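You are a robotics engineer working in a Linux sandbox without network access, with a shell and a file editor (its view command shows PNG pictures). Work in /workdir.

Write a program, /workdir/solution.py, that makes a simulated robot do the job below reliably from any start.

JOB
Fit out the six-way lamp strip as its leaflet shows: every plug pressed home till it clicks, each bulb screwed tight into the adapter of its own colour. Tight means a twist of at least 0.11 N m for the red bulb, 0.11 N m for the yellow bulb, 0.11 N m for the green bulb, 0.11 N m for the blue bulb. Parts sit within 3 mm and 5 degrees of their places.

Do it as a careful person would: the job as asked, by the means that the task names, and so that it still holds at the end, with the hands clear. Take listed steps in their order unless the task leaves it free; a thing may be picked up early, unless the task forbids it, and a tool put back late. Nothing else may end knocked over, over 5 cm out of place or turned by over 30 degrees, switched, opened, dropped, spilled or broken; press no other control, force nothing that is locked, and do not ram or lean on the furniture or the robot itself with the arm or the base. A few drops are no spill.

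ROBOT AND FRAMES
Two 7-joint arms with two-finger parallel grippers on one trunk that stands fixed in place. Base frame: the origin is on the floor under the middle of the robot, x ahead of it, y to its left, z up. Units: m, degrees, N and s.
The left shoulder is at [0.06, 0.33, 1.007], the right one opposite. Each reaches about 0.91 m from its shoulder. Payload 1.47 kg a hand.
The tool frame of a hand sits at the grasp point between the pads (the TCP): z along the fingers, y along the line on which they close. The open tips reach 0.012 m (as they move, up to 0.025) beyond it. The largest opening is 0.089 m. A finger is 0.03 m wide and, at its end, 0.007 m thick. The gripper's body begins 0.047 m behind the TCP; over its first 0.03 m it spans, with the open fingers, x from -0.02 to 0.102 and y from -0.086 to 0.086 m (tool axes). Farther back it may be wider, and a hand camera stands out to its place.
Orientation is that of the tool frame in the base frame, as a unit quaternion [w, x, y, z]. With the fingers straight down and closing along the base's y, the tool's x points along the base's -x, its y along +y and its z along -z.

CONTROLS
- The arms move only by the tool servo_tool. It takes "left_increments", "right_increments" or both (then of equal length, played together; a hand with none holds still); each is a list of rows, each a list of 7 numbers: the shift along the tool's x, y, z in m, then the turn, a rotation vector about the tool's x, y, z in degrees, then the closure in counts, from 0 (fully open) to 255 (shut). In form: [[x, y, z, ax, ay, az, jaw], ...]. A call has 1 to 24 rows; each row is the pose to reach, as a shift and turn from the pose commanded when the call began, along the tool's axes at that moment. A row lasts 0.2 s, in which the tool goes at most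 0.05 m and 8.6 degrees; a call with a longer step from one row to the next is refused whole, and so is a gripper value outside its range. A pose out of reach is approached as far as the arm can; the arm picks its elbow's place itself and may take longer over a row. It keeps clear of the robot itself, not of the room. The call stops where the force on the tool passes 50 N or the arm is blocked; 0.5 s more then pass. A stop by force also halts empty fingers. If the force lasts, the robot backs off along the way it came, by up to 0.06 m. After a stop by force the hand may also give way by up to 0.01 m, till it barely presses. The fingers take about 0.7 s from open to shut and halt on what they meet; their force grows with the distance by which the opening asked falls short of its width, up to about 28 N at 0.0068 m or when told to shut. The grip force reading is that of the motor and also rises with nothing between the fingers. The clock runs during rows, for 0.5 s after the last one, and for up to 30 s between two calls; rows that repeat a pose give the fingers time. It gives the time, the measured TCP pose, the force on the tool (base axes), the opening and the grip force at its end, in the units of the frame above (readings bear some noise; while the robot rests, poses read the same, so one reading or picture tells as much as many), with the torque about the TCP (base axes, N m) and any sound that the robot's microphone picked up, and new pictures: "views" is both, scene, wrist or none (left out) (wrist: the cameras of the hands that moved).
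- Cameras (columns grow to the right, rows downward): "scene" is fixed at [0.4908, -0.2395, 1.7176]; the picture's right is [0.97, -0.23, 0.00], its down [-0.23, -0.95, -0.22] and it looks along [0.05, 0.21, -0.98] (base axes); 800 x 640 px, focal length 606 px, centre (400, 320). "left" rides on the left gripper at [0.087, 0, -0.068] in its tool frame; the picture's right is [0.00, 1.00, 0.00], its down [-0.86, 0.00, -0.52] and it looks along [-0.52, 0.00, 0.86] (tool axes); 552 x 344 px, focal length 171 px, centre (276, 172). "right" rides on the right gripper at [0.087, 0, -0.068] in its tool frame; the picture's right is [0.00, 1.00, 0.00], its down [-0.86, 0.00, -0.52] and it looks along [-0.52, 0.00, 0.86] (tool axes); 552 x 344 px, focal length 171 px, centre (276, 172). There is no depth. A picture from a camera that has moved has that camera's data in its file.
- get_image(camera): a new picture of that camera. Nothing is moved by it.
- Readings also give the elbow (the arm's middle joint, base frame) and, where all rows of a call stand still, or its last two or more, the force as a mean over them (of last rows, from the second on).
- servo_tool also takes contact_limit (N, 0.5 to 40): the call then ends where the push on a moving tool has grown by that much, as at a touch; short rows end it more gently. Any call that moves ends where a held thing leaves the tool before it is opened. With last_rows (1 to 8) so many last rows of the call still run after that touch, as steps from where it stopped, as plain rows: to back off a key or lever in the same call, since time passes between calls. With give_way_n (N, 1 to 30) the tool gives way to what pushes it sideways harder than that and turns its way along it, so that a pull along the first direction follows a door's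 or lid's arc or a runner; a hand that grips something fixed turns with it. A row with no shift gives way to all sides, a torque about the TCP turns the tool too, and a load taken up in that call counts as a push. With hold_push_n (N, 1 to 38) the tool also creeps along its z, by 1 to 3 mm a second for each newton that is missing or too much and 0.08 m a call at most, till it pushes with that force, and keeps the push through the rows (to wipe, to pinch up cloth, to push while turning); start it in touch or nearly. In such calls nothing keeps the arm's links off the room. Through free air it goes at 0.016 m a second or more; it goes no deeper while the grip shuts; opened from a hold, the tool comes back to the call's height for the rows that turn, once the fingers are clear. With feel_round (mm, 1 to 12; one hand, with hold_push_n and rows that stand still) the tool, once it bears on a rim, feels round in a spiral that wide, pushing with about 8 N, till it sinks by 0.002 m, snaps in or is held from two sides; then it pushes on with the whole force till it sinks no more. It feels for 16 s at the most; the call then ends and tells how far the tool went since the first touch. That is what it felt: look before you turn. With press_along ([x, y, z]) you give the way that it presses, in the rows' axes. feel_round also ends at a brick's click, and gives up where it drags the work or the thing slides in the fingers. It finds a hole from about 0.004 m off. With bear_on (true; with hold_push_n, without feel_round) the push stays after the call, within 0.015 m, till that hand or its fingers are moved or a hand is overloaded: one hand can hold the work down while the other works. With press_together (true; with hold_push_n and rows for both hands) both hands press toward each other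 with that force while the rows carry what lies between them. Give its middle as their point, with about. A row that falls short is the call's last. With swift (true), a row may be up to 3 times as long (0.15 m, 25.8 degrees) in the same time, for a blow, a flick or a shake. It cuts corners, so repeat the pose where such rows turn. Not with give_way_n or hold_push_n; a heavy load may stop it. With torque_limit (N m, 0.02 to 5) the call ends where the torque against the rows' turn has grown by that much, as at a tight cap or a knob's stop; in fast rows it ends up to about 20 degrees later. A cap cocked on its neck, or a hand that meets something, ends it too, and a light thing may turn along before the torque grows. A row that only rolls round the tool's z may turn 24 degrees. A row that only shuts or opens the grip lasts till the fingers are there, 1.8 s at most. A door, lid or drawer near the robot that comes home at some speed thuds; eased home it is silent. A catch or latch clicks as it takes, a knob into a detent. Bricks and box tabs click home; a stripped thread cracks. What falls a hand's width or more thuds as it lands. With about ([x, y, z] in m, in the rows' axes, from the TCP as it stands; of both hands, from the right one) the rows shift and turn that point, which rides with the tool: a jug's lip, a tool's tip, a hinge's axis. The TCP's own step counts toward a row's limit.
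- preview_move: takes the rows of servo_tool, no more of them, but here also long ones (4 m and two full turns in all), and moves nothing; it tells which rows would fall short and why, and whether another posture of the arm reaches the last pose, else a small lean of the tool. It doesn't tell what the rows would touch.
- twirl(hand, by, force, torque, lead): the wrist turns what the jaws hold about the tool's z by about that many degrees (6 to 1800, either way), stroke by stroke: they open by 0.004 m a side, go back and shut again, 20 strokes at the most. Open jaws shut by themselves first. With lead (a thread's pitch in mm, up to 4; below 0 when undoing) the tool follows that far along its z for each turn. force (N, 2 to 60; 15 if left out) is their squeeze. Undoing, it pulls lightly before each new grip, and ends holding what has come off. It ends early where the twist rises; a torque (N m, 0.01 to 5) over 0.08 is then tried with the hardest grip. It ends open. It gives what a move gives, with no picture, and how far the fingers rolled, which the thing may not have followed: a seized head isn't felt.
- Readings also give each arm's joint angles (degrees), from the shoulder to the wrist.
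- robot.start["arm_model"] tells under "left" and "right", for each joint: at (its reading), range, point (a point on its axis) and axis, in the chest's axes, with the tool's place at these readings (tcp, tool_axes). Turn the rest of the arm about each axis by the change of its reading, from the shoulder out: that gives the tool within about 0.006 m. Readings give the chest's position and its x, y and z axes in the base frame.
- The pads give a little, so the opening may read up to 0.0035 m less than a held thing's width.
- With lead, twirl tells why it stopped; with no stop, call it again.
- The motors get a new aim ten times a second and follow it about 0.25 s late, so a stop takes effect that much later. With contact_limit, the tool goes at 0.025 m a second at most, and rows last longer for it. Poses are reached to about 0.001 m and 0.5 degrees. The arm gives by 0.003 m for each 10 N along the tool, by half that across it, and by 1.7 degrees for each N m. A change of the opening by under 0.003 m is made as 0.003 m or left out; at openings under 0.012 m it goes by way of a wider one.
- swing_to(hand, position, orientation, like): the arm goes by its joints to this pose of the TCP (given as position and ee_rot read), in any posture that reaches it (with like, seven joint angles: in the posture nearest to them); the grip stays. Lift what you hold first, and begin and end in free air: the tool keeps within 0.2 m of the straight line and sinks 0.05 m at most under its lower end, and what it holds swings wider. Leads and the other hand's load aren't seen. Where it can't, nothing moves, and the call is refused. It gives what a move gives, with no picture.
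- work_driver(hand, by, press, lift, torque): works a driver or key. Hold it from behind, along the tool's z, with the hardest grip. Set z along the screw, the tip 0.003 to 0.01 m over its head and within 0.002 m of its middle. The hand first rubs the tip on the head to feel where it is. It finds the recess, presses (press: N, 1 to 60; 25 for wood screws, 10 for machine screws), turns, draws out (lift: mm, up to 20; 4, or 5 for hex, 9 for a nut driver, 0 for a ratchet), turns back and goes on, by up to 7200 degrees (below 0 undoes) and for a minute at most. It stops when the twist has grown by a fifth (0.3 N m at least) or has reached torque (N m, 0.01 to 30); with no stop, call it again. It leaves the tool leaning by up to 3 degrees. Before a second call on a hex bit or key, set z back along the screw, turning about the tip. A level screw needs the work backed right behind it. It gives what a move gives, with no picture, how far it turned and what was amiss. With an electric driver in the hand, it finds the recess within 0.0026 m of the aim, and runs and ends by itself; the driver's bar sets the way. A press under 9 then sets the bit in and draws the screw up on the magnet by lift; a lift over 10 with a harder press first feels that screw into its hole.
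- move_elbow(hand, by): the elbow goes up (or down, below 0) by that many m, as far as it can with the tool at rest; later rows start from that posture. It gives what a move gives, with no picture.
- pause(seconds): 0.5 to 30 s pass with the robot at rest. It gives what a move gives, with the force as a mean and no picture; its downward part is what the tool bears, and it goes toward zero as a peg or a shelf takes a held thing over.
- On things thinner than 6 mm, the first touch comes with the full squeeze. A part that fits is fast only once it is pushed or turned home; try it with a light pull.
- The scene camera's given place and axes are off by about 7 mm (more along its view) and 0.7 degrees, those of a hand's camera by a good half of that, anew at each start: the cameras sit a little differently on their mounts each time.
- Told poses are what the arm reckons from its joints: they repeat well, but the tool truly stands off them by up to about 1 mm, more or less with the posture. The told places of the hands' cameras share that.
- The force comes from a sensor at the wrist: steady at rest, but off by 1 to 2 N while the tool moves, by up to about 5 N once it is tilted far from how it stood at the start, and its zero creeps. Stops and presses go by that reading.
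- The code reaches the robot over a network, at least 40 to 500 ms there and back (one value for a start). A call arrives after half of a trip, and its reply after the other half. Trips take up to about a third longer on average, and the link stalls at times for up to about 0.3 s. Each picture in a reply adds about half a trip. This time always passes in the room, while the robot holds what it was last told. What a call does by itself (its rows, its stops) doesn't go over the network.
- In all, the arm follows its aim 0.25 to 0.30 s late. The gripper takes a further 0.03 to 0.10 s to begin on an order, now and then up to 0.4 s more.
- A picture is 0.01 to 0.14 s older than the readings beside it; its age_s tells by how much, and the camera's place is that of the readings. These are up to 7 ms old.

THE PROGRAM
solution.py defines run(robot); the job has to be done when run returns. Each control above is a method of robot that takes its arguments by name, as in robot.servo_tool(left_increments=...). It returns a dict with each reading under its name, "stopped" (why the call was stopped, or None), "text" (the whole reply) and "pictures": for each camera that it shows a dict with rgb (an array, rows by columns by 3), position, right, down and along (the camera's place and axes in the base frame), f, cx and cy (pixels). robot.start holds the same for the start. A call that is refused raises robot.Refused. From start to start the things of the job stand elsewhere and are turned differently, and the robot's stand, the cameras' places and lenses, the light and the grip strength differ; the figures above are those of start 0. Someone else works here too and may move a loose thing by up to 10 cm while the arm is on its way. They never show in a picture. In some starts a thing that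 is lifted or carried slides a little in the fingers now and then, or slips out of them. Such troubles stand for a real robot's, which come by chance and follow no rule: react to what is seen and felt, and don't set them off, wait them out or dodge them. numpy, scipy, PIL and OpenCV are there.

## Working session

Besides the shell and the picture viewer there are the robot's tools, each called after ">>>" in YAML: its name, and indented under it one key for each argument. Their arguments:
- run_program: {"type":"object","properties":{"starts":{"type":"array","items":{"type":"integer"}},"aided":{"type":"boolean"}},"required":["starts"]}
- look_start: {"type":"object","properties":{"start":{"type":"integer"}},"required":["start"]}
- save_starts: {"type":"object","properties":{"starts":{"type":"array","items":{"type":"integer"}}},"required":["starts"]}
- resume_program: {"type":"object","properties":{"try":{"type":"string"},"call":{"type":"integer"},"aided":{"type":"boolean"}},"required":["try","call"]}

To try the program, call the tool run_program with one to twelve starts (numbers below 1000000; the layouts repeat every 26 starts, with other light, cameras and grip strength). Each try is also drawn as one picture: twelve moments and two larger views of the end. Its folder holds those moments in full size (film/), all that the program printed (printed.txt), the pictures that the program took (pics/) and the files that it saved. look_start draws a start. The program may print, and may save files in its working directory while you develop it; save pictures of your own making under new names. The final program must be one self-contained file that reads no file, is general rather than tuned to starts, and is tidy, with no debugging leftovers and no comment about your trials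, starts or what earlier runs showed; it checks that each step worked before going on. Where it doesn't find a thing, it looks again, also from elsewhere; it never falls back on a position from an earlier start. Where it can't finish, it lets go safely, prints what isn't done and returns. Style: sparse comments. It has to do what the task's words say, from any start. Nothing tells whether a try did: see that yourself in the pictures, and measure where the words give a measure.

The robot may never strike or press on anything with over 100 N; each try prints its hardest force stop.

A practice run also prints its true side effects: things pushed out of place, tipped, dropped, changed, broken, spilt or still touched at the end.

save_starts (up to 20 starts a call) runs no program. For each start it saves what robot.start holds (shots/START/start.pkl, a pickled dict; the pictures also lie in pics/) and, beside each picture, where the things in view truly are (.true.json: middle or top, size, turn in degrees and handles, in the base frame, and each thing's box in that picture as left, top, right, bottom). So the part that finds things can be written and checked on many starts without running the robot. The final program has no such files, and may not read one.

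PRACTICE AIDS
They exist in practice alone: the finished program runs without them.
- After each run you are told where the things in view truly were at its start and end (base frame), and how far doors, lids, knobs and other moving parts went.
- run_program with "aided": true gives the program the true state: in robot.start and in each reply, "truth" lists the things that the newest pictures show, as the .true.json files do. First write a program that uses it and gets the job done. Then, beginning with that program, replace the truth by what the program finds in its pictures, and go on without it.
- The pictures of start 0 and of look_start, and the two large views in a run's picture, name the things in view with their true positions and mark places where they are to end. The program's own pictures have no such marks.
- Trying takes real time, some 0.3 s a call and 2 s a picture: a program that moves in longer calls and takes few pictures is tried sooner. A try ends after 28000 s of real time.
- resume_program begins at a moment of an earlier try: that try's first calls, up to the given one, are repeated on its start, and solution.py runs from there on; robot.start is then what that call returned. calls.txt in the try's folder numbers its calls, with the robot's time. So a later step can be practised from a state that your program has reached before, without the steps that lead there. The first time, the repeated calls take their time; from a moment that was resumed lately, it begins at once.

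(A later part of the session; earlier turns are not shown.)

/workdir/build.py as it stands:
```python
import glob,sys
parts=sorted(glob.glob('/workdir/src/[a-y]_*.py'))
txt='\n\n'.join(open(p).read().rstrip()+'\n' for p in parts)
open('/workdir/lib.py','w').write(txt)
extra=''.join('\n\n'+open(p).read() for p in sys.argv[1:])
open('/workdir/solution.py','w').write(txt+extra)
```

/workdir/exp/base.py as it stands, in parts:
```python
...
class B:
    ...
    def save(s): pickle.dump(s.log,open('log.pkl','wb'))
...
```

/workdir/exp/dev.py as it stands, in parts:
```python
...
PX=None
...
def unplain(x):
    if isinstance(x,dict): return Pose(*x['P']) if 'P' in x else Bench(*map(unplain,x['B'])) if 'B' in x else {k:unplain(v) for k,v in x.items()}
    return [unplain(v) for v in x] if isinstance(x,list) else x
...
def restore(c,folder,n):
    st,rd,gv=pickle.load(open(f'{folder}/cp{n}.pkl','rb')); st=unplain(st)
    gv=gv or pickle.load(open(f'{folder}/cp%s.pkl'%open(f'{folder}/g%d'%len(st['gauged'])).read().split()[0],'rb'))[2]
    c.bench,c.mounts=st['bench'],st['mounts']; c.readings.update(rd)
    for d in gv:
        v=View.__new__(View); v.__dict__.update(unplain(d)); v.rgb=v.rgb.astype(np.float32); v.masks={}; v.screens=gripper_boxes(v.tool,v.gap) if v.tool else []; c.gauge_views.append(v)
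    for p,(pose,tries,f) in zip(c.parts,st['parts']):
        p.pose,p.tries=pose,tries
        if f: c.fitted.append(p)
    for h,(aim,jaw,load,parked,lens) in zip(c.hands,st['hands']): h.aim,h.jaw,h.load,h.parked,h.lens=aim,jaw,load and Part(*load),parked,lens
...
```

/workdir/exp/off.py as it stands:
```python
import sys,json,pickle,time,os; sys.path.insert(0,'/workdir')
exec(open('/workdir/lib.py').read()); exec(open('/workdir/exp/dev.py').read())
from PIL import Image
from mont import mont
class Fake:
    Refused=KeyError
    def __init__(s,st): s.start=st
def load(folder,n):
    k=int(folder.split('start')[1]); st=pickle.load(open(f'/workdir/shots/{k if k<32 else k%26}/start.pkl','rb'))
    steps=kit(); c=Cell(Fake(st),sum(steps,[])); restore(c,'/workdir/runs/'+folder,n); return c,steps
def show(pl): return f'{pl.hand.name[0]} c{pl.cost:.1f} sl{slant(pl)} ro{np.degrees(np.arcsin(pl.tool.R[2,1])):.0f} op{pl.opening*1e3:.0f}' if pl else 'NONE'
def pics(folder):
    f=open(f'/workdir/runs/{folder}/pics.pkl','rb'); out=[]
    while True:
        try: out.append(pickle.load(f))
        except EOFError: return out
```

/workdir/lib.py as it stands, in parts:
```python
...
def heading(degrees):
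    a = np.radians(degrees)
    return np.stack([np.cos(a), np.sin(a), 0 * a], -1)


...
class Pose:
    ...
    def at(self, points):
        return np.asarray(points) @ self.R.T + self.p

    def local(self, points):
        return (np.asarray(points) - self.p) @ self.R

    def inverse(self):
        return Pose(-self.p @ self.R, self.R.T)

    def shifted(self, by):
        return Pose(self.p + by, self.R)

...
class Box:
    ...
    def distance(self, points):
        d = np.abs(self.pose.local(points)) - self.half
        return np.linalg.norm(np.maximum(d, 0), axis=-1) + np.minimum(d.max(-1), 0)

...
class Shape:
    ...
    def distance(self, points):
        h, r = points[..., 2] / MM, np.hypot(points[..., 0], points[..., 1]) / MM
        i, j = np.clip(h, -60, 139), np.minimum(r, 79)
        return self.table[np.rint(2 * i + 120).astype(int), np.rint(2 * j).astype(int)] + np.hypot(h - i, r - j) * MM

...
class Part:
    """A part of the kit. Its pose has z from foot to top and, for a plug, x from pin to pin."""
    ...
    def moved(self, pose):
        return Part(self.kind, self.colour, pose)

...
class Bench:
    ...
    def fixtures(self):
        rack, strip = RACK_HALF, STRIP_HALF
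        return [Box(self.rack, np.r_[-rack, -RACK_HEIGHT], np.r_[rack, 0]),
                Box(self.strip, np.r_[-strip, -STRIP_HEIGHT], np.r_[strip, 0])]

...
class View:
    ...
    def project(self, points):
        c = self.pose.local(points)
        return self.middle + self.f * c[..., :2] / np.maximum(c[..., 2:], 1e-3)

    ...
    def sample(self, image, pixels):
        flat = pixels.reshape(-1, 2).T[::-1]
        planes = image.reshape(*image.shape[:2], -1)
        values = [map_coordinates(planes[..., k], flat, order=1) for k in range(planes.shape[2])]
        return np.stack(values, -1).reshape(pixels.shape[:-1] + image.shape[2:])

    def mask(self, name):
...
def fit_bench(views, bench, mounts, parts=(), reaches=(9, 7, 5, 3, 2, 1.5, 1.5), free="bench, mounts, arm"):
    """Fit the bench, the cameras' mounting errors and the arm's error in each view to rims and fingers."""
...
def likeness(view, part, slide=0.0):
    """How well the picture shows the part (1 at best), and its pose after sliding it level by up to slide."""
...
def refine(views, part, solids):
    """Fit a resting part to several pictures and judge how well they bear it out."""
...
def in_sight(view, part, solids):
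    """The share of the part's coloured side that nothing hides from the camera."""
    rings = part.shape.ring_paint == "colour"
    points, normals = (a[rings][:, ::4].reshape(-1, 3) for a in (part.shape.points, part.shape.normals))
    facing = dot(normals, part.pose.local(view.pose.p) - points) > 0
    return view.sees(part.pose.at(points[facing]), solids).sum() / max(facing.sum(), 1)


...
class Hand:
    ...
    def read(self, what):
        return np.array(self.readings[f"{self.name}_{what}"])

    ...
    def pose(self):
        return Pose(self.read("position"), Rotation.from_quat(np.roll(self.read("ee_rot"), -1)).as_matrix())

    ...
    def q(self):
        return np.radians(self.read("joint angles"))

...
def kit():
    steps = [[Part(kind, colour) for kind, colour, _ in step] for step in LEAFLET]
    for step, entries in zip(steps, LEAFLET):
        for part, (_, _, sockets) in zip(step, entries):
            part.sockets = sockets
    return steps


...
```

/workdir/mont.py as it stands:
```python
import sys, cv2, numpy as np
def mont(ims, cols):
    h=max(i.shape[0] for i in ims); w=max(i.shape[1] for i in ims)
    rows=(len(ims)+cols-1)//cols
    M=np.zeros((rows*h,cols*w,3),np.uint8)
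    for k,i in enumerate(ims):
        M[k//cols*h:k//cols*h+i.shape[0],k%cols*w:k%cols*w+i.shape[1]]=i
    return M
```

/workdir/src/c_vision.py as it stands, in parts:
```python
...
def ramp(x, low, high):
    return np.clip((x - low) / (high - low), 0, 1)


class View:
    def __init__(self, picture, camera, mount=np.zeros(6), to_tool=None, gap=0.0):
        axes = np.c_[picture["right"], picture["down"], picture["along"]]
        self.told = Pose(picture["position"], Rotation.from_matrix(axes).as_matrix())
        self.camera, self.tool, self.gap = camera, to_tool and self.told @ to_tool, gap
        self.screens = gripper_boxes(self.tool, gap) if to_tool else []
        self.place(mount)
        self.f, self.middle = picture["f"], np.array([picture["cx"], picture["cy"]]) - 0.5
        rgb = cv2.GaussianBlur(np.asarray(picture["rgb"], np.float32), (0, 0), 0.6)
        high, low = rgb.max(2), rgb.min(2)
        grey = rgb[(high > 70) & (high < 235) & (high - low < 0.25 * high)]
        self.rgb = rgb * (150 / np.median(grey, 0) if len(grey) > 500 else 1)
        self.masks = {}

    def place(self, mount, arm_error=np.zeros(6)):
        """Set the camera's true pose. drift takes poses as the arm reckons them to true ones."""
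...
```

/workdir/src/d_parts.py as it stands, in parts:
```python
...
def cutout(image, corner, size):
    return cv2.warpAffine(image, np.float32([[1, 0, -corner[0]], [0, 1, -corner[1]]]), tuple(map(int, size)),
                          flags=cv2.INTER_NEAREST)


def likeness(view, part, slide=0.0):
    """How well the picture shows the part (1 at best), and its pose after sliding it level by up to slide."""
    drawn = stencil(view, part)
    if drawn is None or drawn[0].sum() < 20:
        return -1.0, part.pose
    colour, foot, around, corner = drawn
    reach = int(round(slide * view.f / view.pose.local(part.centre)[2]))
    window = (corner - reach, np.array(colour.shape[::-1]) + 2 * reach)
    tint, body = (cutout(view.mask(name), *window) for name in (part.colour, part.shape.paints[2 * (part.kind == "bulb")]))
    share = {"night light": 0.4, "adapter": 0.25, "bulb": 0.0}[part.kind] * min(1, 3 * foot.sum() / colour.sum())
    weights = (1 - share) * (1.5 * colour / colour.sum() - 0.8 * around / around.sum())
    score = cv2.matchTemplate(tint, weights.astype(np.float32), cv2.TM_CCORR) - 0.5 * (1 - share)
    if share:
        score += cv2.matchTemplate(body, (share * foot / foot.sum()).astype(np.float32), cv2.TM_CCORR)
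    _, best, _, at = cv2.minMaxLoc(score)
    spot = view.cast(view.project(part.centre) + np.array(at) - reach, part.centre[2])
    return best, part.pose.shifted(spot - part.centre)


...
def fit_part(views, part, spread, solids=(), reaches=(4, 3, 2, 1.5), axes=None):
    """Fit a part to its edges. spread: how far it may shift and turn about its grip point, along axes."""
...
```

View /workdir/tmp/a.png

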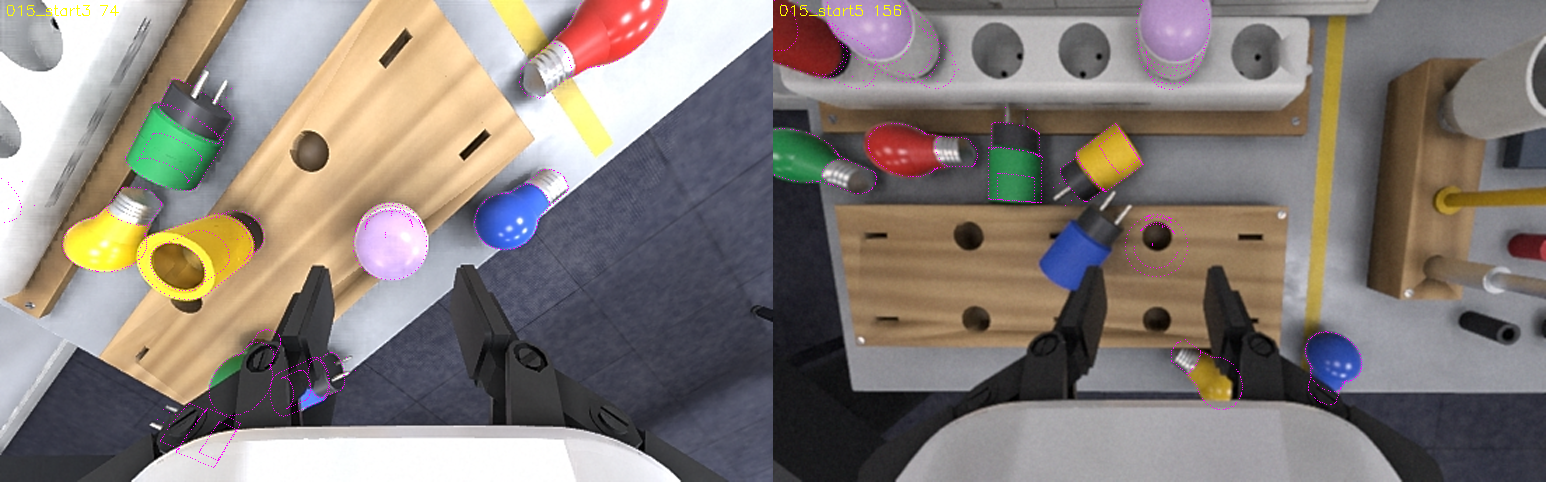

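```bash
cd /workdir; sed -n '/^125 /,/^151 /p' runs/015_start5/log.txt | sed 's/stopped in row \([0-9]*\).*/STOP\1/' | cut -c1-170 | tail -27; PYTHONPATH=$PYTHONPATH:exp python3 exp/pv.py 015_start1:106,110 015_start5:137,141
```

```text
     133 248.9 r swing 0 [ 690.2 -338.   841.4] g 53.7 F [0.0, 0.2, -0.2] T [-0.04, -0.02, -0.01] [ 23  31 -26 105  32  31 145]
     134 249.8 r swing 0 [ 690.8 -337.5  812. ] g 53.7 F [0.5, 0.1, 0.6] T [-0.03, 0.05, -0.01] [ 21  34 -24 105  35  28 142]
135 250  look 37 drift [0.4 0.1 0.4]
135 250  review blue adapter [ 738.5 -327.9  749.5] tilt 84 ERR [ 1.5 -0.9 -0.5] tilt 90 yaw 11.0 pins 76/76
     136 253.0 r servo 12 ('contact_limit', 6) [ 706.1 -334.2  764.1] g 53.7 F [0.0, -0.3, 0.1] T [0.02, -0.01, 0.01] 
     137 254.5 r servo 1 [ 706.1 -334.2  764.2] g 40.8 F [0.0, -0.1, 0.1] T [-0.01, -0.01, -0.01] 
     138 255.7 r servo 3 [ 705.1 -334.2  803.8] g 40.8 F [0.1, 0.3, -0.6] T [-0.06, 0.0, -0.02] 
139 256  look 22 drift [ 0.2 -0.1 -0. ]
139 256  load [-9.3  0.1 18.2] [ 54.5  -0.1 -17.8] blue adapter [ 740.2 -327.9  789.8] tilt 90 ERR [ 3.2  0.1 -0.2] tilt 90 yaw 91.0 pins 101/78
     140 260.1 r swing 0 [ 633.7 -195.5  863.2] g 40.8 F [0.6, 0.0, -0.2] T [-0.05, 0.04, -0.02] [ 48  36 -26 136  24 -48  38]
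     141 261.2 r swing 0 [ 616.  -171.3  840.4] g 40.8 F [0.1, 0.0, -0.1] T [-0.04, 0.02, -0.01] [ 49  47 -25 136  23 -64  17]
142 261  look 82 drift [ 0.6 -0.3 -0.1]
142 261  load [-9.3  0.1 18.2] [ 54.5  -0.1 -17.8] blue adapter [ 631.1 -171.3  805.3] tilt 0 ERR [-6.9 -1.3 -4.7] tilt 35 yaw -174.0 pins -165/-0
     143 264.3 r servo 18 ('contact_limit', 3) [ 615.4 -171.4  822.9] g 40.8 F [0.3, -0.2, 1.1] T [-0.04, -0.02, 0.0]  STOP11
143 264  lower -> 12.3
     144 265.1 r servo 1 [ 615.3 -171.2  827.2] g 40.8 F [0.0, 0.0, -0.3] T [-0.05, 0.0, -0.03] 
     145 266.6 r servo 11 ('contact_limit', 3) [ 613.9 -171.   823. ] g 40.8 F [-0.3, 0.0, 1.4] T [-0.04, -0.02, -0.01]  STOP4
145 267  lower -> 12.4
     146 267.4 r servo 1 [ 613.8 -170.9  826.8] g 40.8 F [0.0, -0.1, -0.6] T [-0.04, -0.07, -0.02] 
     147 268.8 r servo 11 ('contact_limit', 3) [ 617.8 -170.9  822.9] g 40.8 F [0.1, 0.1, 0.7] T [-0.05, -0.08, -0.05]  STOP4
147 269  lower -> 12.3
     148 269.6 r servo 1 [ 617.5 -170.8  826.6] g 40.8 F [0.2, -0.1, -0.2] T [-0.04, 0.0, -0.01] 
     149 271.2 r servo 11 ('contact_limit', 3) [ 610.5 -172.   822. ] g 40.8 F [-0.5, -0.3, 0.3] T [-0.06, 0.01, -0.04]  STOP4
149 271  lower -> 11.4
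     150 272.2 r servo 1 [ 610.5 -171.9  821.9] g 48.3 F [0.0, -0.2, 0.1] T [-0.03, -0.03, 0.0] 
     151 273.4 r servo 3 [ 610.8 -172.8  870.1] g 48.3 F [0.1, 0.0, 0.2] T [-0.05, -0.01, -0.03] 
151 273 == checkpoint
```

View /workdir/tmp/a.png

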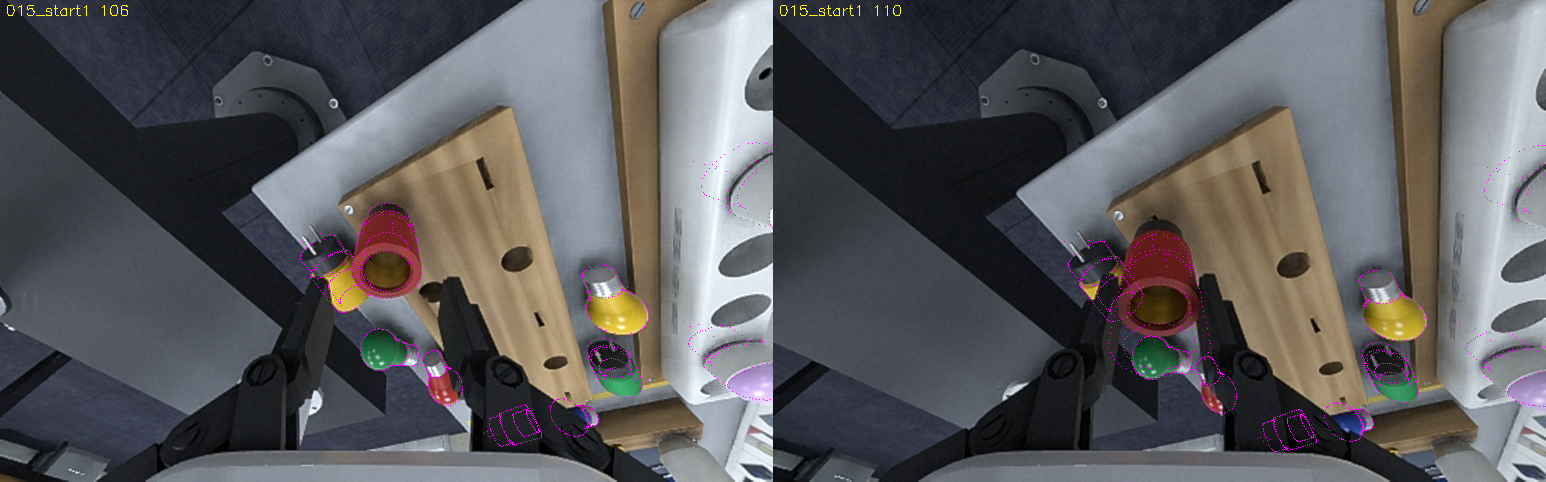

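```bash
cd /workdir; cat >> exp/off.py <<'E'
_st=pickle.load(open('/workdir/shots/0/start.pkl','rb')); LENS=Hand(Fake(_st),'left',_st).lens
def rec(r):
    S=unplain(r['state']); v=View(r['pic'],r['cam'],S['mounts'][r['cam']],LENS.inverse() if r['cam']!='scene' else None,r['gap'])
    parts=[p.moved(x[0]) for p,x in zip(sum(kit(),[]),S['parts']) if x[0]]; L=None
    if v.tool:
        fit_bench([v],S['bench'],S['mounts'],parts,reaches=(4,3,2,1.5,1.5),free='arm')
        L=S['hands'][r['cam']=='right'][2]; L=L and Part(*L)
    return v,S,parts,L
E
cat > exp/t13.py <<'E'
from off import *
import glob
for f in ('014_start0','015_start0','015_start1','015_start3','015_start5'):
  o=[]
  for r in pics(f):
    if not r['state']['bench']: continue
    v,S,parts,L=rec(r)
    for p in parts:
        if p.kind=='night light' and np.linalg.norm(p.centre-v.pose.p)<.2 and in_sight(v,p,[q for q in parts if q is not p])>.9:
            px=v.project(p.pose.at([0,0,.046])); c=v.sample(v.rgb,px[None])[0]; raw=v.sample(np.float32(r['pic']['rgb']),px[None])[0]
            o.append(f"{r['n']}:{likeness(v,p)[0]:.2f}{np.rint(c).astype(int)}{np.rint(raw).astype(int)}")
  print(f,*o[:7])
E
PYTHONPATH=$PYTHONPATH:exp python3 exp/t13.py; PYTHONPATH=$PYTHONPATH:exp python3 exp/pv.py 015_start5:139,142 014_start0:27,72
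```

```text
014_start0 13:0.70[195 195 190][197 201 207] 15:0.70[213 212 207][189 194 200] 19:0.85[202 167 213][171 145 200] 37:0.64[177 147 191][171 147 202] 59:0.56[187 191 193][193 204 211] 61:0.73[253 251 243][238 245 250] 64:0.78[152 122 159][149 125 177]
015_start0 14:0.69[197 198 192][202 206 213] 16:0.70[215 214 210][193 197 204] 19:0.84[166 134 173][146 122 168] 33:0.69[192 158 210][139 116 163]
015_start1 12:0.58[186 188 185][203 214 223] 14:0.60[194 193 192][167 175 181] 17:0.78[142 114 152][115  98 140] 32:0.65[143 118 157][130 112 158] 52:0.74[249 247 240][203 211 219] 54:0.70[234 232 225][226 236 245] 57:0.55[153 154 149][142 151 155]
015_start3 13:0.77[218 217 207][253 255 255] 15:0.74[237 235 227][247 250 255] 19:0.84[187 154 205][147 122 169] 34:0.75[200 171 216][229 195 254] 51:0.15[251 250 244][255 255 255] 54:0.18[267 262 254][255 255 255] 58:0.84[195 163 212][222 186 249]
015_start5 18:0.76[186 160 198][184 157 202] 52:0.68[194 185 199][196 187 203] 114:0.92[162 135 172][185 153 201]
```

View /workdir/tmp/a.png

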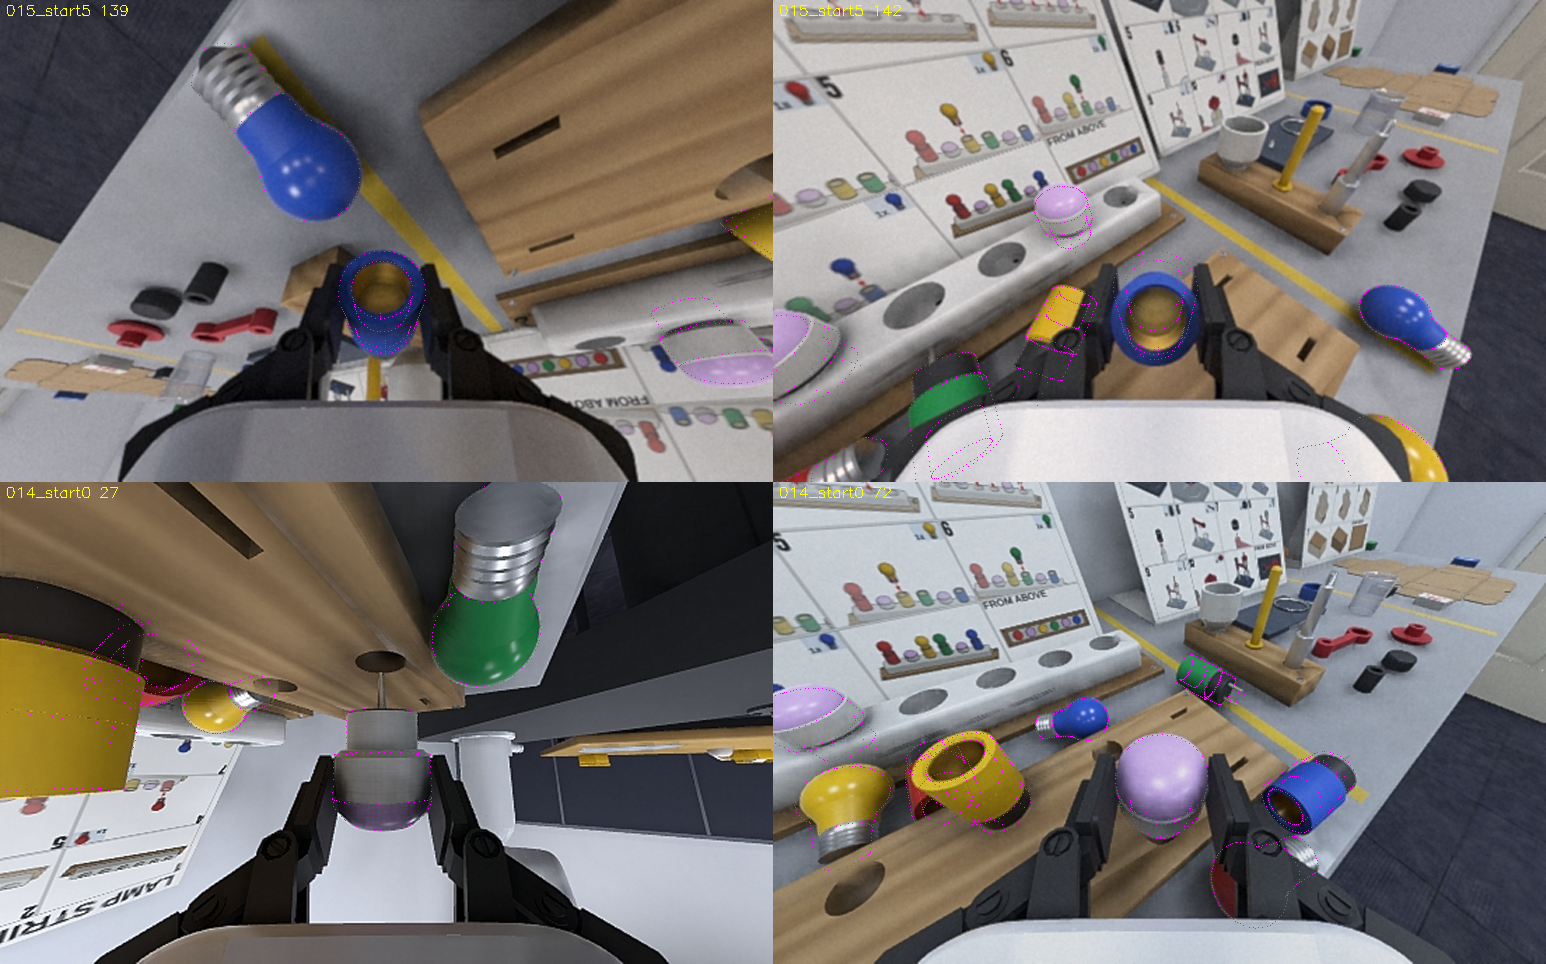

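```bash
cd /workdir; cat > exp/t14.py <<'E'
from off import *
ims=[]
for r in pics('015_start3'):
    if r['n'] in (51,54,74):
        v,S,parts,L=rec(r); p=min([q for q in parts if q.kind=='night light'],key=lambda q:np.linalg.norm(q.centre-v.pose.p))
        f=refine([v],p,[]); print(likeness(v,p)[0],likeness(v,f)[0],(f.pose.p-p.pose.p)*1e3)
        x,y=np.rint(v.project(p.centre)).astype(int); raw=np.array(r['pic']['rgb'])
        print(raw[y-20:y+21:10,x].tolist(), np.rint(v.rgb[y-20:y+21:10,x]).tolist())
        ims+= [raw, np.repeat((v.mask('lilac')*255).astype(np.uint8)[...,None],3,2)]
Image.fromarray(mont(ims[::2]+ims[1::2],3)).save('tmp/a.png')
E
PYTHONPATH=$PYTHONPATH:exp python3 exp/t14.py
```

```text
0.14857807755470276 0.18361026048660278 [ 0.2  0.7 -0.4]
[[253, 255, 255], [249, 252, 254], [242, 243, 245], [255, 255, 255], [255, 255, 255]] [[249.0, 249.0, 243.0], [247.0, 248.0, 243.0], [242.0, 242.0, 237.0], [251.0, 250.0, 244.0], [251.0, 249.0, 244.0]]
0.17809665203094482 0.17987127602100372 [-0.4  0.6 -1.1]
[[255, 255, 255], [255, 254, 255], [252, 254, 253], [255, 255, 255], [254, 255, 255]] [[263.0, 259.0, 251.0], [267.0, 262.0, 254.0], [265.0, 262.0, 253.0], [267.0, 262.0, 254.0], [266.0, 262.0, 255.0]]
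-0.07317316324335538 -0.061534420815107405 [ 0.7 -1.  -0.4]
[[228, 190, 249], [251, 213, 254], [238, 203, 252], [238, 201, 252], [225, 192, 253]] [[382.0, 310.0, 341.0], [422.0, 350.0, 350.0], [403.0, 336.0, 349.0], [403.0, 333.0, 349.0], [380.0, 316.0, 349.0]]
```

View /workdir/tmp/a.png

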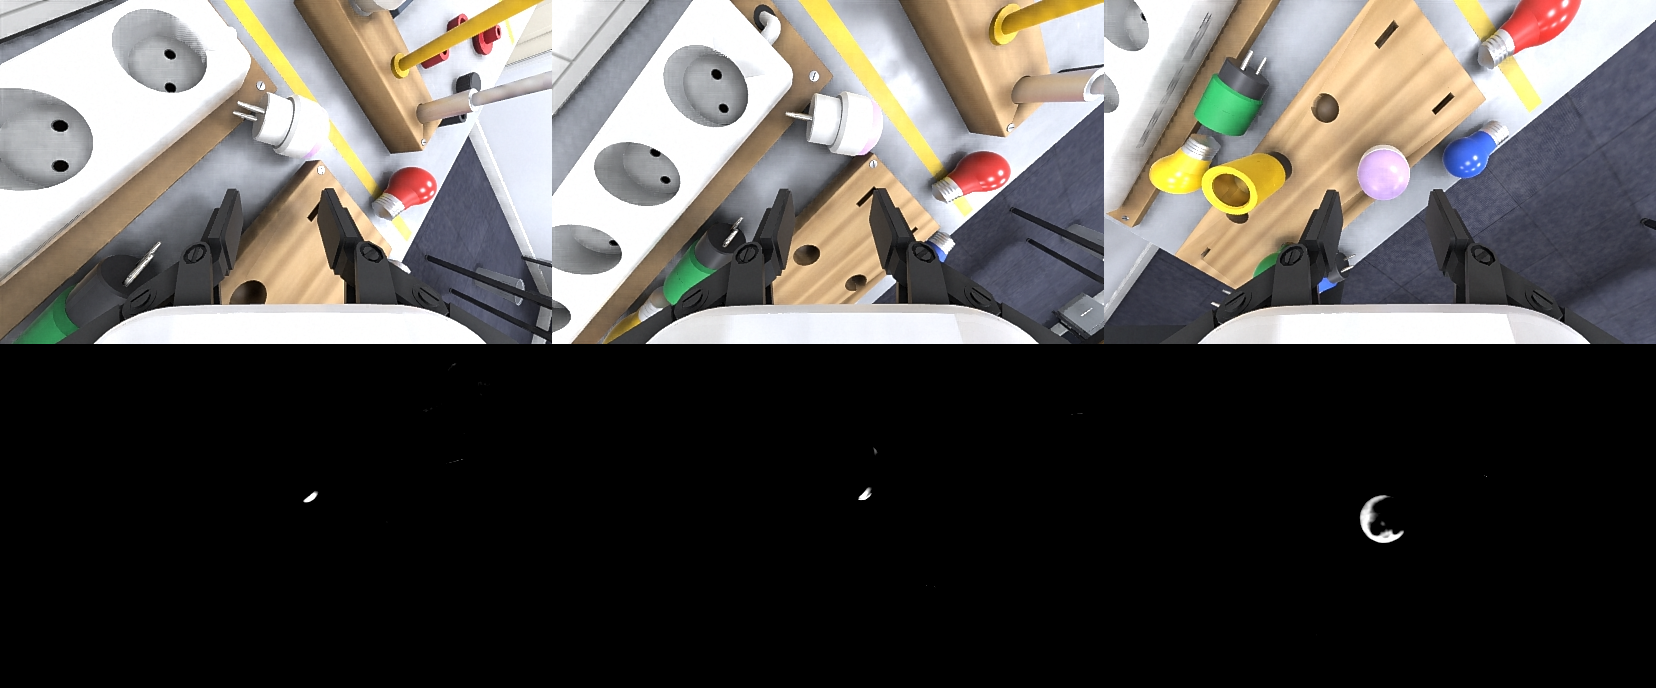

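```bash
cd /workdir; python3 - <<'E'
p='src/c_vision.py'; s=open(p).read()
old=s[s.index("        grey = rgb[(high > 70)"):s.index("        self.masks = {}\n\n    def place")]
new='''        grey = rgb[(high > 70) & (high < 245) & (high - low < 0.25 * high)]
        light = grey[np.argsort(grey[:, 1])[len(grey) * 3 // 5:]]
        self.rgb = rgb * (175 / np.median(light, 0) if len(grey) > 500 else 1)
        self.glare = ramp(low, 225, 245)
'''
s=s.replace(old,new); open(p,'w').write(s)
p='src/d_parts.py'; s=open(p).read()
s=s.replace('''    if share:
        score +=''','''    if part.colour == "lilac":
        glare = np.minimum(cutout(view.glare, *window), 1 - tint)
        score += cv2.matchTemplate(glare, (0.6 * (1 - share) * colour / colour.sum()).astype(np.float32), cv2.TM_CCORR)
    if share:
        score +=''')
open(p,'w').write(s)
p='exp/dev.py'; s=open(p).read()
s=s.replace("v.masks={};","v.masks={}; v.glare=np.float32(getattr(v,'glare',0*v.rgb[...,0]));")
open(p,'w').write(s)
E
python3 build.py; cat > exp/t15.py <<'E'
from off import *
rng=np.random.default_rng(0); rows=[]
for f in ('014_start0','015_start0','015_start1','015_start3','015_start5'):
  for r in pics(f):
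    if not r['state']['bench'] or r['cam']=='scene': continue
    v,S,parts,L=rec(r); PX=type('X',(),{'truth':r['truth']})
    for p in parts:
        sol=S['bench'].fixtures()+[q for q in parts if q is not p]
        if np.linalg.norm(p.centre-v.pose.p)<.22 and in_sight(v,p,sol)>.4 and S['bench'].rack.local(p.centre)[1]<.15:
            for gone in (0,1):
                q=p.moved(p.pose.shifted(gone*.045*heading(rng.uniform(0,360))))
                if gone and (in_sight(v,q,sol)<.4 or min(s.distance(q.centre) for s in sol)<.015): continue
                g=fit_part([v],q,[0.004,0.004,0.001,0.03,0.03,1e-4] if q.upright else [0.02,0.02,0.002,0.05,0.05,0.5],sol)
                rows.append((gone,p.kind=='night light',likeness(v,g)[0],g.score,f,r['n'],p.name,in_sight(v,q,sol)))
for nl in (0,1):
  for gone in (0,1):
    a=np.array([x[2:4] for x in rows if x[0]==gone and x[1]==nl]); print(nl,gone,len(a),'like',np.percentile(a[:,0],[0,5,50,95,100])*100,'edge',np.percentile(a[:,1],[0,5,50,95,100])*100)
print([(round(x[2],2),round(x[3],2),*x[4:7],round(x[7],1)) for x in rows if not x[0] and (x[2]<.3 or x[3]<.4)])
E
PYTHONPATH=$PYTHONPATH:exp python3 exp/t15.py | sed 's/np.float[0-9]*//g'
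```

```text
0 0 113 like [-50.   18.9  77.9  90.9  94. ] edge [  0.   53.5  83.6  97.4 100. ]
0 1 58 like [-60.8 -57.8 -43.2  -4.6  20.7] edge [ 0.   0.   2.3 12.3 17.8]
1 0 36 like [42.8 47.6 70.2 90.3 92. ] edge [51.8 61.7 81.3 94.6 96.7]
1 1 26 like [-55.3 -49.9 -26.9  -7.6  -4.2] edge [ 0.   0.2  8.8 21.3 25.6]
[(0.3, (0.57), '015_start0', 33, 'red adapter', (0.8)), (-0.18, (0.9), '015_start0', 33, 'green bulb', (0.5)), (0.2, (0.52), '015_start0', 37, 'red adapter', (0.7)), (-0.5, (0.02), '015_start0', 37, 'green bulb', (0.9)), (0.29, (0.94), '015_start1', 63, 'blue bulb', (0.7)), (0.25, (1.0), '015_start1', 74, 'red bulb', (0.5)), (0.28, (0.66), '015_start1', 80, 'yellow bulb', (1.0)), (0.02, (0.71), '015_start3', 38, 'green adapter', (0.5)), (-0.34, (0.43), '015_start3', 38, 'yellow bulb', (0.5)), (0.17, (0.63), '015_start5', 39, 'green adapter', (0.7)), (-0.5, (0.0), '015_start5', 156, 'blue adapter', (0.8))]
```

```bash
cd /workdir; sed -n 44,50p runs/015_start1/calls.txt | cut -c1-600; grep -A3 "heard: snap" runs/015_start[035]/log.txt | cut -c1-140 | grep servo
```

```text
44 78.2 s servo_tool
45 81.9 s servo_tool
46 84.1 s servo_tool
47 86.3 s servo_tool
48 87.8 s servo_tool
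49 89.1 s servo_tool
50 91.8 s swing_to
runs/015_start0/log.txt:     43 106.0 l servo 8 ('hold_push_n', 26) [530.2 198.2 806.2] g 45.9 F [-6.8, 2.6, 25.4] T [-0.07, 0.12, 0.16]  he
runs/015_start0/log.txt-     44 108.1 l servo 1 [530.1 198.5 806.2] g 54.0 F [0.1, 0.0, -0.3] T [-0.01, 0.01, 0.0] 
runs/015_start0/log.txt-     45 109.7 l servo 3 [526.  199.1 841.9] g 54.0 F [-0.2, 0.0, -0.4] T [0.01, -0.02, -0.02] 
runs/015_start3/log.txt:     44 100.5 r servo 8 ('hold_push_n', 26) [602.1  56.8 804.7] g 46.3 F [-4.1, -3.1, 22.2] T [-0.2, 0.12, 0.0]  hea
runs/015_start3/log.txt-     45 102.2 r servo 1 [602.   56.7 804.6] g 54.1 F [0.0, 0.2, 0.2] T [-0.03, 0.0, 0.0] 
runs/015_start3/log.txt-     46 103.7 r servo 3 [599.2  55.2 837.3] g 54.1 F [0.1, 0.6, -0.3] T [-0.09, 0.02, -0.01] 
runs/015_start5/log.txt:     45 81.2 r servo 8 ('hold_push_n', 26) [601.   57.6 806.6] g 46.4 F [-4.5, -2.5, 22.8] T [-0.3, 0.06, 0.12]  hea
runs/015_start5/log.txt-     46 83.0 r servo 1 [600.9  57.5 806.6] g 54.0 F [0.0, 0.6, 0.0] T [-0.1, 0.0, 0.0] 
runs/015_start5/log.txt-     47 84.2 r servo 3 [597.9  56.  839.1] g 54.0 F [-0.2, 0.4, -0.1] T [-0.07, -0.03, 0.0] 
runs/015_start5/log.txt:     84 143.5 r servo 8 ('hold_push_n', 26) [734.3 -79.  810.8] g 46.7 F [-6.2, -1.6, 23.9] T [-0.1, 0.0, 0.07]  hea
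runs/015_start5/log.txt-     85 145.4 r servo 1 [734.2 -79.2 810.8] g 54.3 F [-0.2, 0.4, 0.0] T [-0.07, -0.04, -0.01] 
runs/015_start5/log.txt-     86 146.6 r servo 3 [731.5 -79.8 840.1] g 54.3 F [0.0, 0.3, -0.2] T [-0.05, -0.01, 0.0] 
runs/015_start5/log.txt:     123 225.0 r servo 8 ('hold_push_n', 34) [555.8 102.8 811.7] g 40.8 F [-1.6, -2.3, 30.5] T [-0.16, 0.07, 0.19]  
runs/015_start5/log.txt-     124 227.3 r servo 1 [555.8 102.7 811.8] g 48.3 F [-0.1, 0.3, 0.2] T [-0.06, -0.02, -0.01] 
runs/015_start5/log.txt-     125 228.5 r servo 3 [550.1  98.  833. ] g 48.3 F [0.2, 0.2, -0.6] T [-0.03, 0.01, -0.02] 
```

```bash
cd /workdir; cat > exp/e10.py <<'E'
def run(robot):
    def p(o): print(o['t'],np.array(o['right_position'])*1e3,o['right_force'],o['right_finger_gap'],[l for l in o['text'].split('\n') if not l.startswith(('t:','left_','right_','chest'))])
    p(robot.start)
    z=lambda d,j:[0,0,d,0,0,0,j]
    p(robot.pause(seconds=1))
    p(robot.servo_tool(right_increments=[z(0,117)],views='none'))
    p(robot.servo_tool(right_increments=[z(-.016,117),z(-.032,117),z(-.048,117)],views='none'))
    p(robot.pause(seconds=1))
    p(robot.servo_tool(right_increments=[z(-.01,117)],views='none'))
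E
python3 build.py exp/e10.py; sed -i '1a np.set_printoptions(precision=1,suppress=True) if 0 else None' /dev/null
```

```text
sed: couldn't edit /dev/null: not a regular file
```

>>> resume_program:
  try: "015_start3"
  call: 44

```text
start 3: the program ran to its end; ended at 110 s after 5 calls; force stops 0; side effects: none; picture: runs/016_start3/film.png
truly, at the start (base frame, m): dome night light middle [0.761, -0.198, 0.753], turned 78.0 degrees; dome night light middle [0.443, 0.081, 0.753], turned -135.0 degrees; red bulb adapter middle [0.337, -0.008, 0.75], turned 55.0 degrees; yellow bulb adapter middle [0.569, -0.11, 0.777], turned -45.0 degrees; green bulb adapter middle [0.646, -0.087, 0.75], turned -42.0 degrees; blue bulb adapter middle [0.411, -0.152, 0.75], turned -62.0 degrees; red bulb middle [0.696, -0.353, 0.749], turned 172.0 degrees; yellow bulb middle [0.572, -0.01, 0.749], turned -114.0 degrees; green bulb middle [0.452, -0.105, 0.772], turned -45.0 degrees; blue bulb middle [0.588, -0.331, 0.749], turned -96.0 degrees; stand post middle [0.785, -0.361, 0.8], turned -45.0 degrees; stopper rod middle [0.826, -0.32, 0.806], turned -45.0 degrees; lamp strip leaflet middle [0.824, 0.071, 0.863], turned -49.0 degrees; spacer sleeve middle [0.799, -0.467, 0.745], turned -45.0 degrees
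truly, at the end (base frame, m): dome night light middle [0.761, -0.198, 0.753], turned 78.0 degrees; dome night light middle [0.598, 0.057, 0.782], turned 180.0 degrees; red bulb adapter middle [0.337, -0.008, 0.75], turned 55.0 degrees; yellow bulb adapter middle [0.569, -0.11, 0.777], turned -45.0 degrees; green bulb adapter middle [0.646, -0.087, 0.75], turned -42.0 degrees; blue bulb adapter middle [0.411, -0.152, 0.75], turned -62.0 degrees; red bulb middle [0.696, -0.353, 0.749], turned 172.0 degrees; yellow bulb middle [0.572, -0.01, 0.749], turned -114.0 degrees; green bulb middle [0.452, -0.105, 0.772], turned -45.0 degrees; blue bulb middle [0.588, -0.331, 0.749], turned -96.0 degrees; lamp strip leaflet middle [0.824, 0.071, 0.863], turned -49.0 degrees; bean hopper middle [0.877, -0.269, 0.778], turned -45.0 degrees; stopper rod middle [0.826, -0.32, 0.806], turned -45.0 degrees
100.5 [602.2  56.7 804.5] [-4.1, -3.1, 22.2] 0.0463 ["right joints allow a turn about the tool's z of: [120.0, -260.0]", 'heard: snap']
102.4 [602.2  56.7 804.5] [-4.5, -3.3, 22.5] 0.0463 []
104.8 [602.1  56.7 804.5] [0.1, 0.2, 0.2] 0.0481 ["right joints allow a turn about the tool's z of: [120.0, -260.0]"]
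106.5 [598.1  56.5 835.5] [0.3, 0.4, 0.4] 0.0481 ["right joints allow a turn about the tool's z of: [120.0, -260.0]"]
108.3 [598.1  56.6 834.7] [0.1, 0.4, 0.3] 0.0481 []
109.4 [597.8  56.4 844.7] [0.1, 0.0, 0.1] 0.0481 ["right joints allow a turn about the tool's z of: [120.0, -260.0]"]
```

```bash
cd /workdir; cat > exp/e10.py <<'E'
np.set_printoptions(precision=1,suppress=True)
def run(robot):
    def p(o): print(o['t'],np.array(o['right_position'])*1e3,np.array(o['right_ee_rot'])*115,o['right_force'],o['right_wrist_torque'],o['right_finger_gap'],[l for l in o['text'].split('\n') if not l.startswith(('t:','left_','right','chest'))])
    p(robot.start)
    z=lambda d,j:[0,0,d,0,0,0,j]
    p(robot.servo_tool(right_increments=[z(0,255)]*5,views='none',hold_push_n=1,give_way_n=1))
    p(robot.servo_tool(right_increments=[z(0,255)]*5,views='none',hold_push_n=1,give_way_n=1))
    p(robot.servo_tool(right_increments=[z(0,90)],views='none'))
    p(robot.servo_tool(right_increments=[z(0,90)]*2,views='none'))
    p(robot.servo_tool(right_increments=[z(-.016,90),z(-.032,90),z(-.048,90)],views='none'))
E
python3 build.py exp/e10.py
```

```text
(no output)
```

>>> resume_program:
  try: "015_start3"
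  call: 44

```text
start 3: the program ran to its end; ended at 109 s after 5 calls; force stops 0; side effects: none; picture: runs/017_start3/film.png
truly, at the start (base frame, m): dome night light middle [0.761, -0.198, 0.753], turned 78.0 degrees; dome night light middle [0.443, 0.081, 0.753], turned -135.0 degrees; red bulb adapter middle [0.337, -0.008, 0.75], turned 55.0 degrees; yellow bulb adapter middle [0.569, -0.11, 0.777], turned -45.0 degrees; green bulb adapter middle [0.646, -0.087, 0.75], turned -42.0 degrees; blue bulb adapter middle [0.411, -0.152, 0.75], turned -62.0 degrees; red bulb middle [0.696, -0.353, 0.749], turned 172.0 degrees; yellow bulb middle [0.572, -0.01, 0.749], turned -114.0 degrees; green bulb middle [0.452, -0.105, 0.772], turned -45.0 degrees; blue bulb middle [0.588, -0.331, 0.749], turned -96.0 degrees; stand post middle [0.785, -0.361, 0.8], turned -45.0 degrees; stopper rod middle [0.826, -0.32, 0.806], turned -45.0 degrees; lamp strip leaflet middle [0.824, 0.071, 0.863], turned -49.0 degrees; spacer sleeve middle [0.799, -0.467, 0.745], turned -45.0 degrees
truly, at the end (base frame, m): dome night light middle [0.761, -0.198, 0.753], turned 78.0 degrees; dome night light middle [0.601, 0.057, 0.781], turned 180.0 degrees; red bulb adapter middle [0.337, -0.008, 0.75], turned 55.0 degrees; yellow bulb adapter middle [0.569, -0.11, 0.777], turned -45.0 degrees; green bulb adapter middle [0.646, -0.087, 0.75], turned -42.0 degrees; blue bulb adapter middle [0.411, -0.152, 0.75], turned -62.0 degrees; red bulb middle [0.696, -0.353, 0.749], turned 172.0 degrees; yellow bulb middle [0.572, -0.01, 0.749], turned -114.0 degrees; green bulb middle [0.452, -0.105, 0.772], turned -45.0 degrees; blue bulb middle [0.588, -0.331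, 0.749], turned -96.0 degrees; lamp strip leaflet middle [0.824, 0.071, 0.863], turned -49.0 degrees; bean hopper middle [0.877, -0.269, 0.778], turned -45.0 degrees; stopper rod middle [0.826, -0.32, 0.806], turned -45.0 degrees
100.5 [602.2  56.7 804.5] [  0.7 110.6 -31.3   1.7] [-4.1, -3.1, 22.2] [-0.2, 0.12, 0.0] 0.0463 ['heard: snap']
102.4 [601.7  56.4 804.9] [  0.1 110.6 -31.2   2.1] [0.4, 0.2, 4.1] [-0.06, 0.11, 0.03] 0.0463 []
104.3 [601.8  56.1 804.9] [ -0.2 110.6 -31.2   2. ] [0.9, 0.2, 0.7] [-0.06, -0.01, 0.01] 0.0463 []
105.6 [601.2  57.1 805. ] [ -0.1 110.6 -31.2   1.8] [0.3, 0.0, 0.3] [0.01, 0.03, 0.0] 0.058 []
106.9 [601.2  57.2 805.1] [ -0.1 110.6 -31.2   1.8] [0.2, 0.0, 0.4] [0.02, 0.02, 0.0] 0.058 []
108.4 [599.9  57.  852.2] [ -0.1 110.6 -31.2   1.8] [-0.2, 0.3, 0.0] [-0.03, -0.05, 0.0] 0.058 []
```

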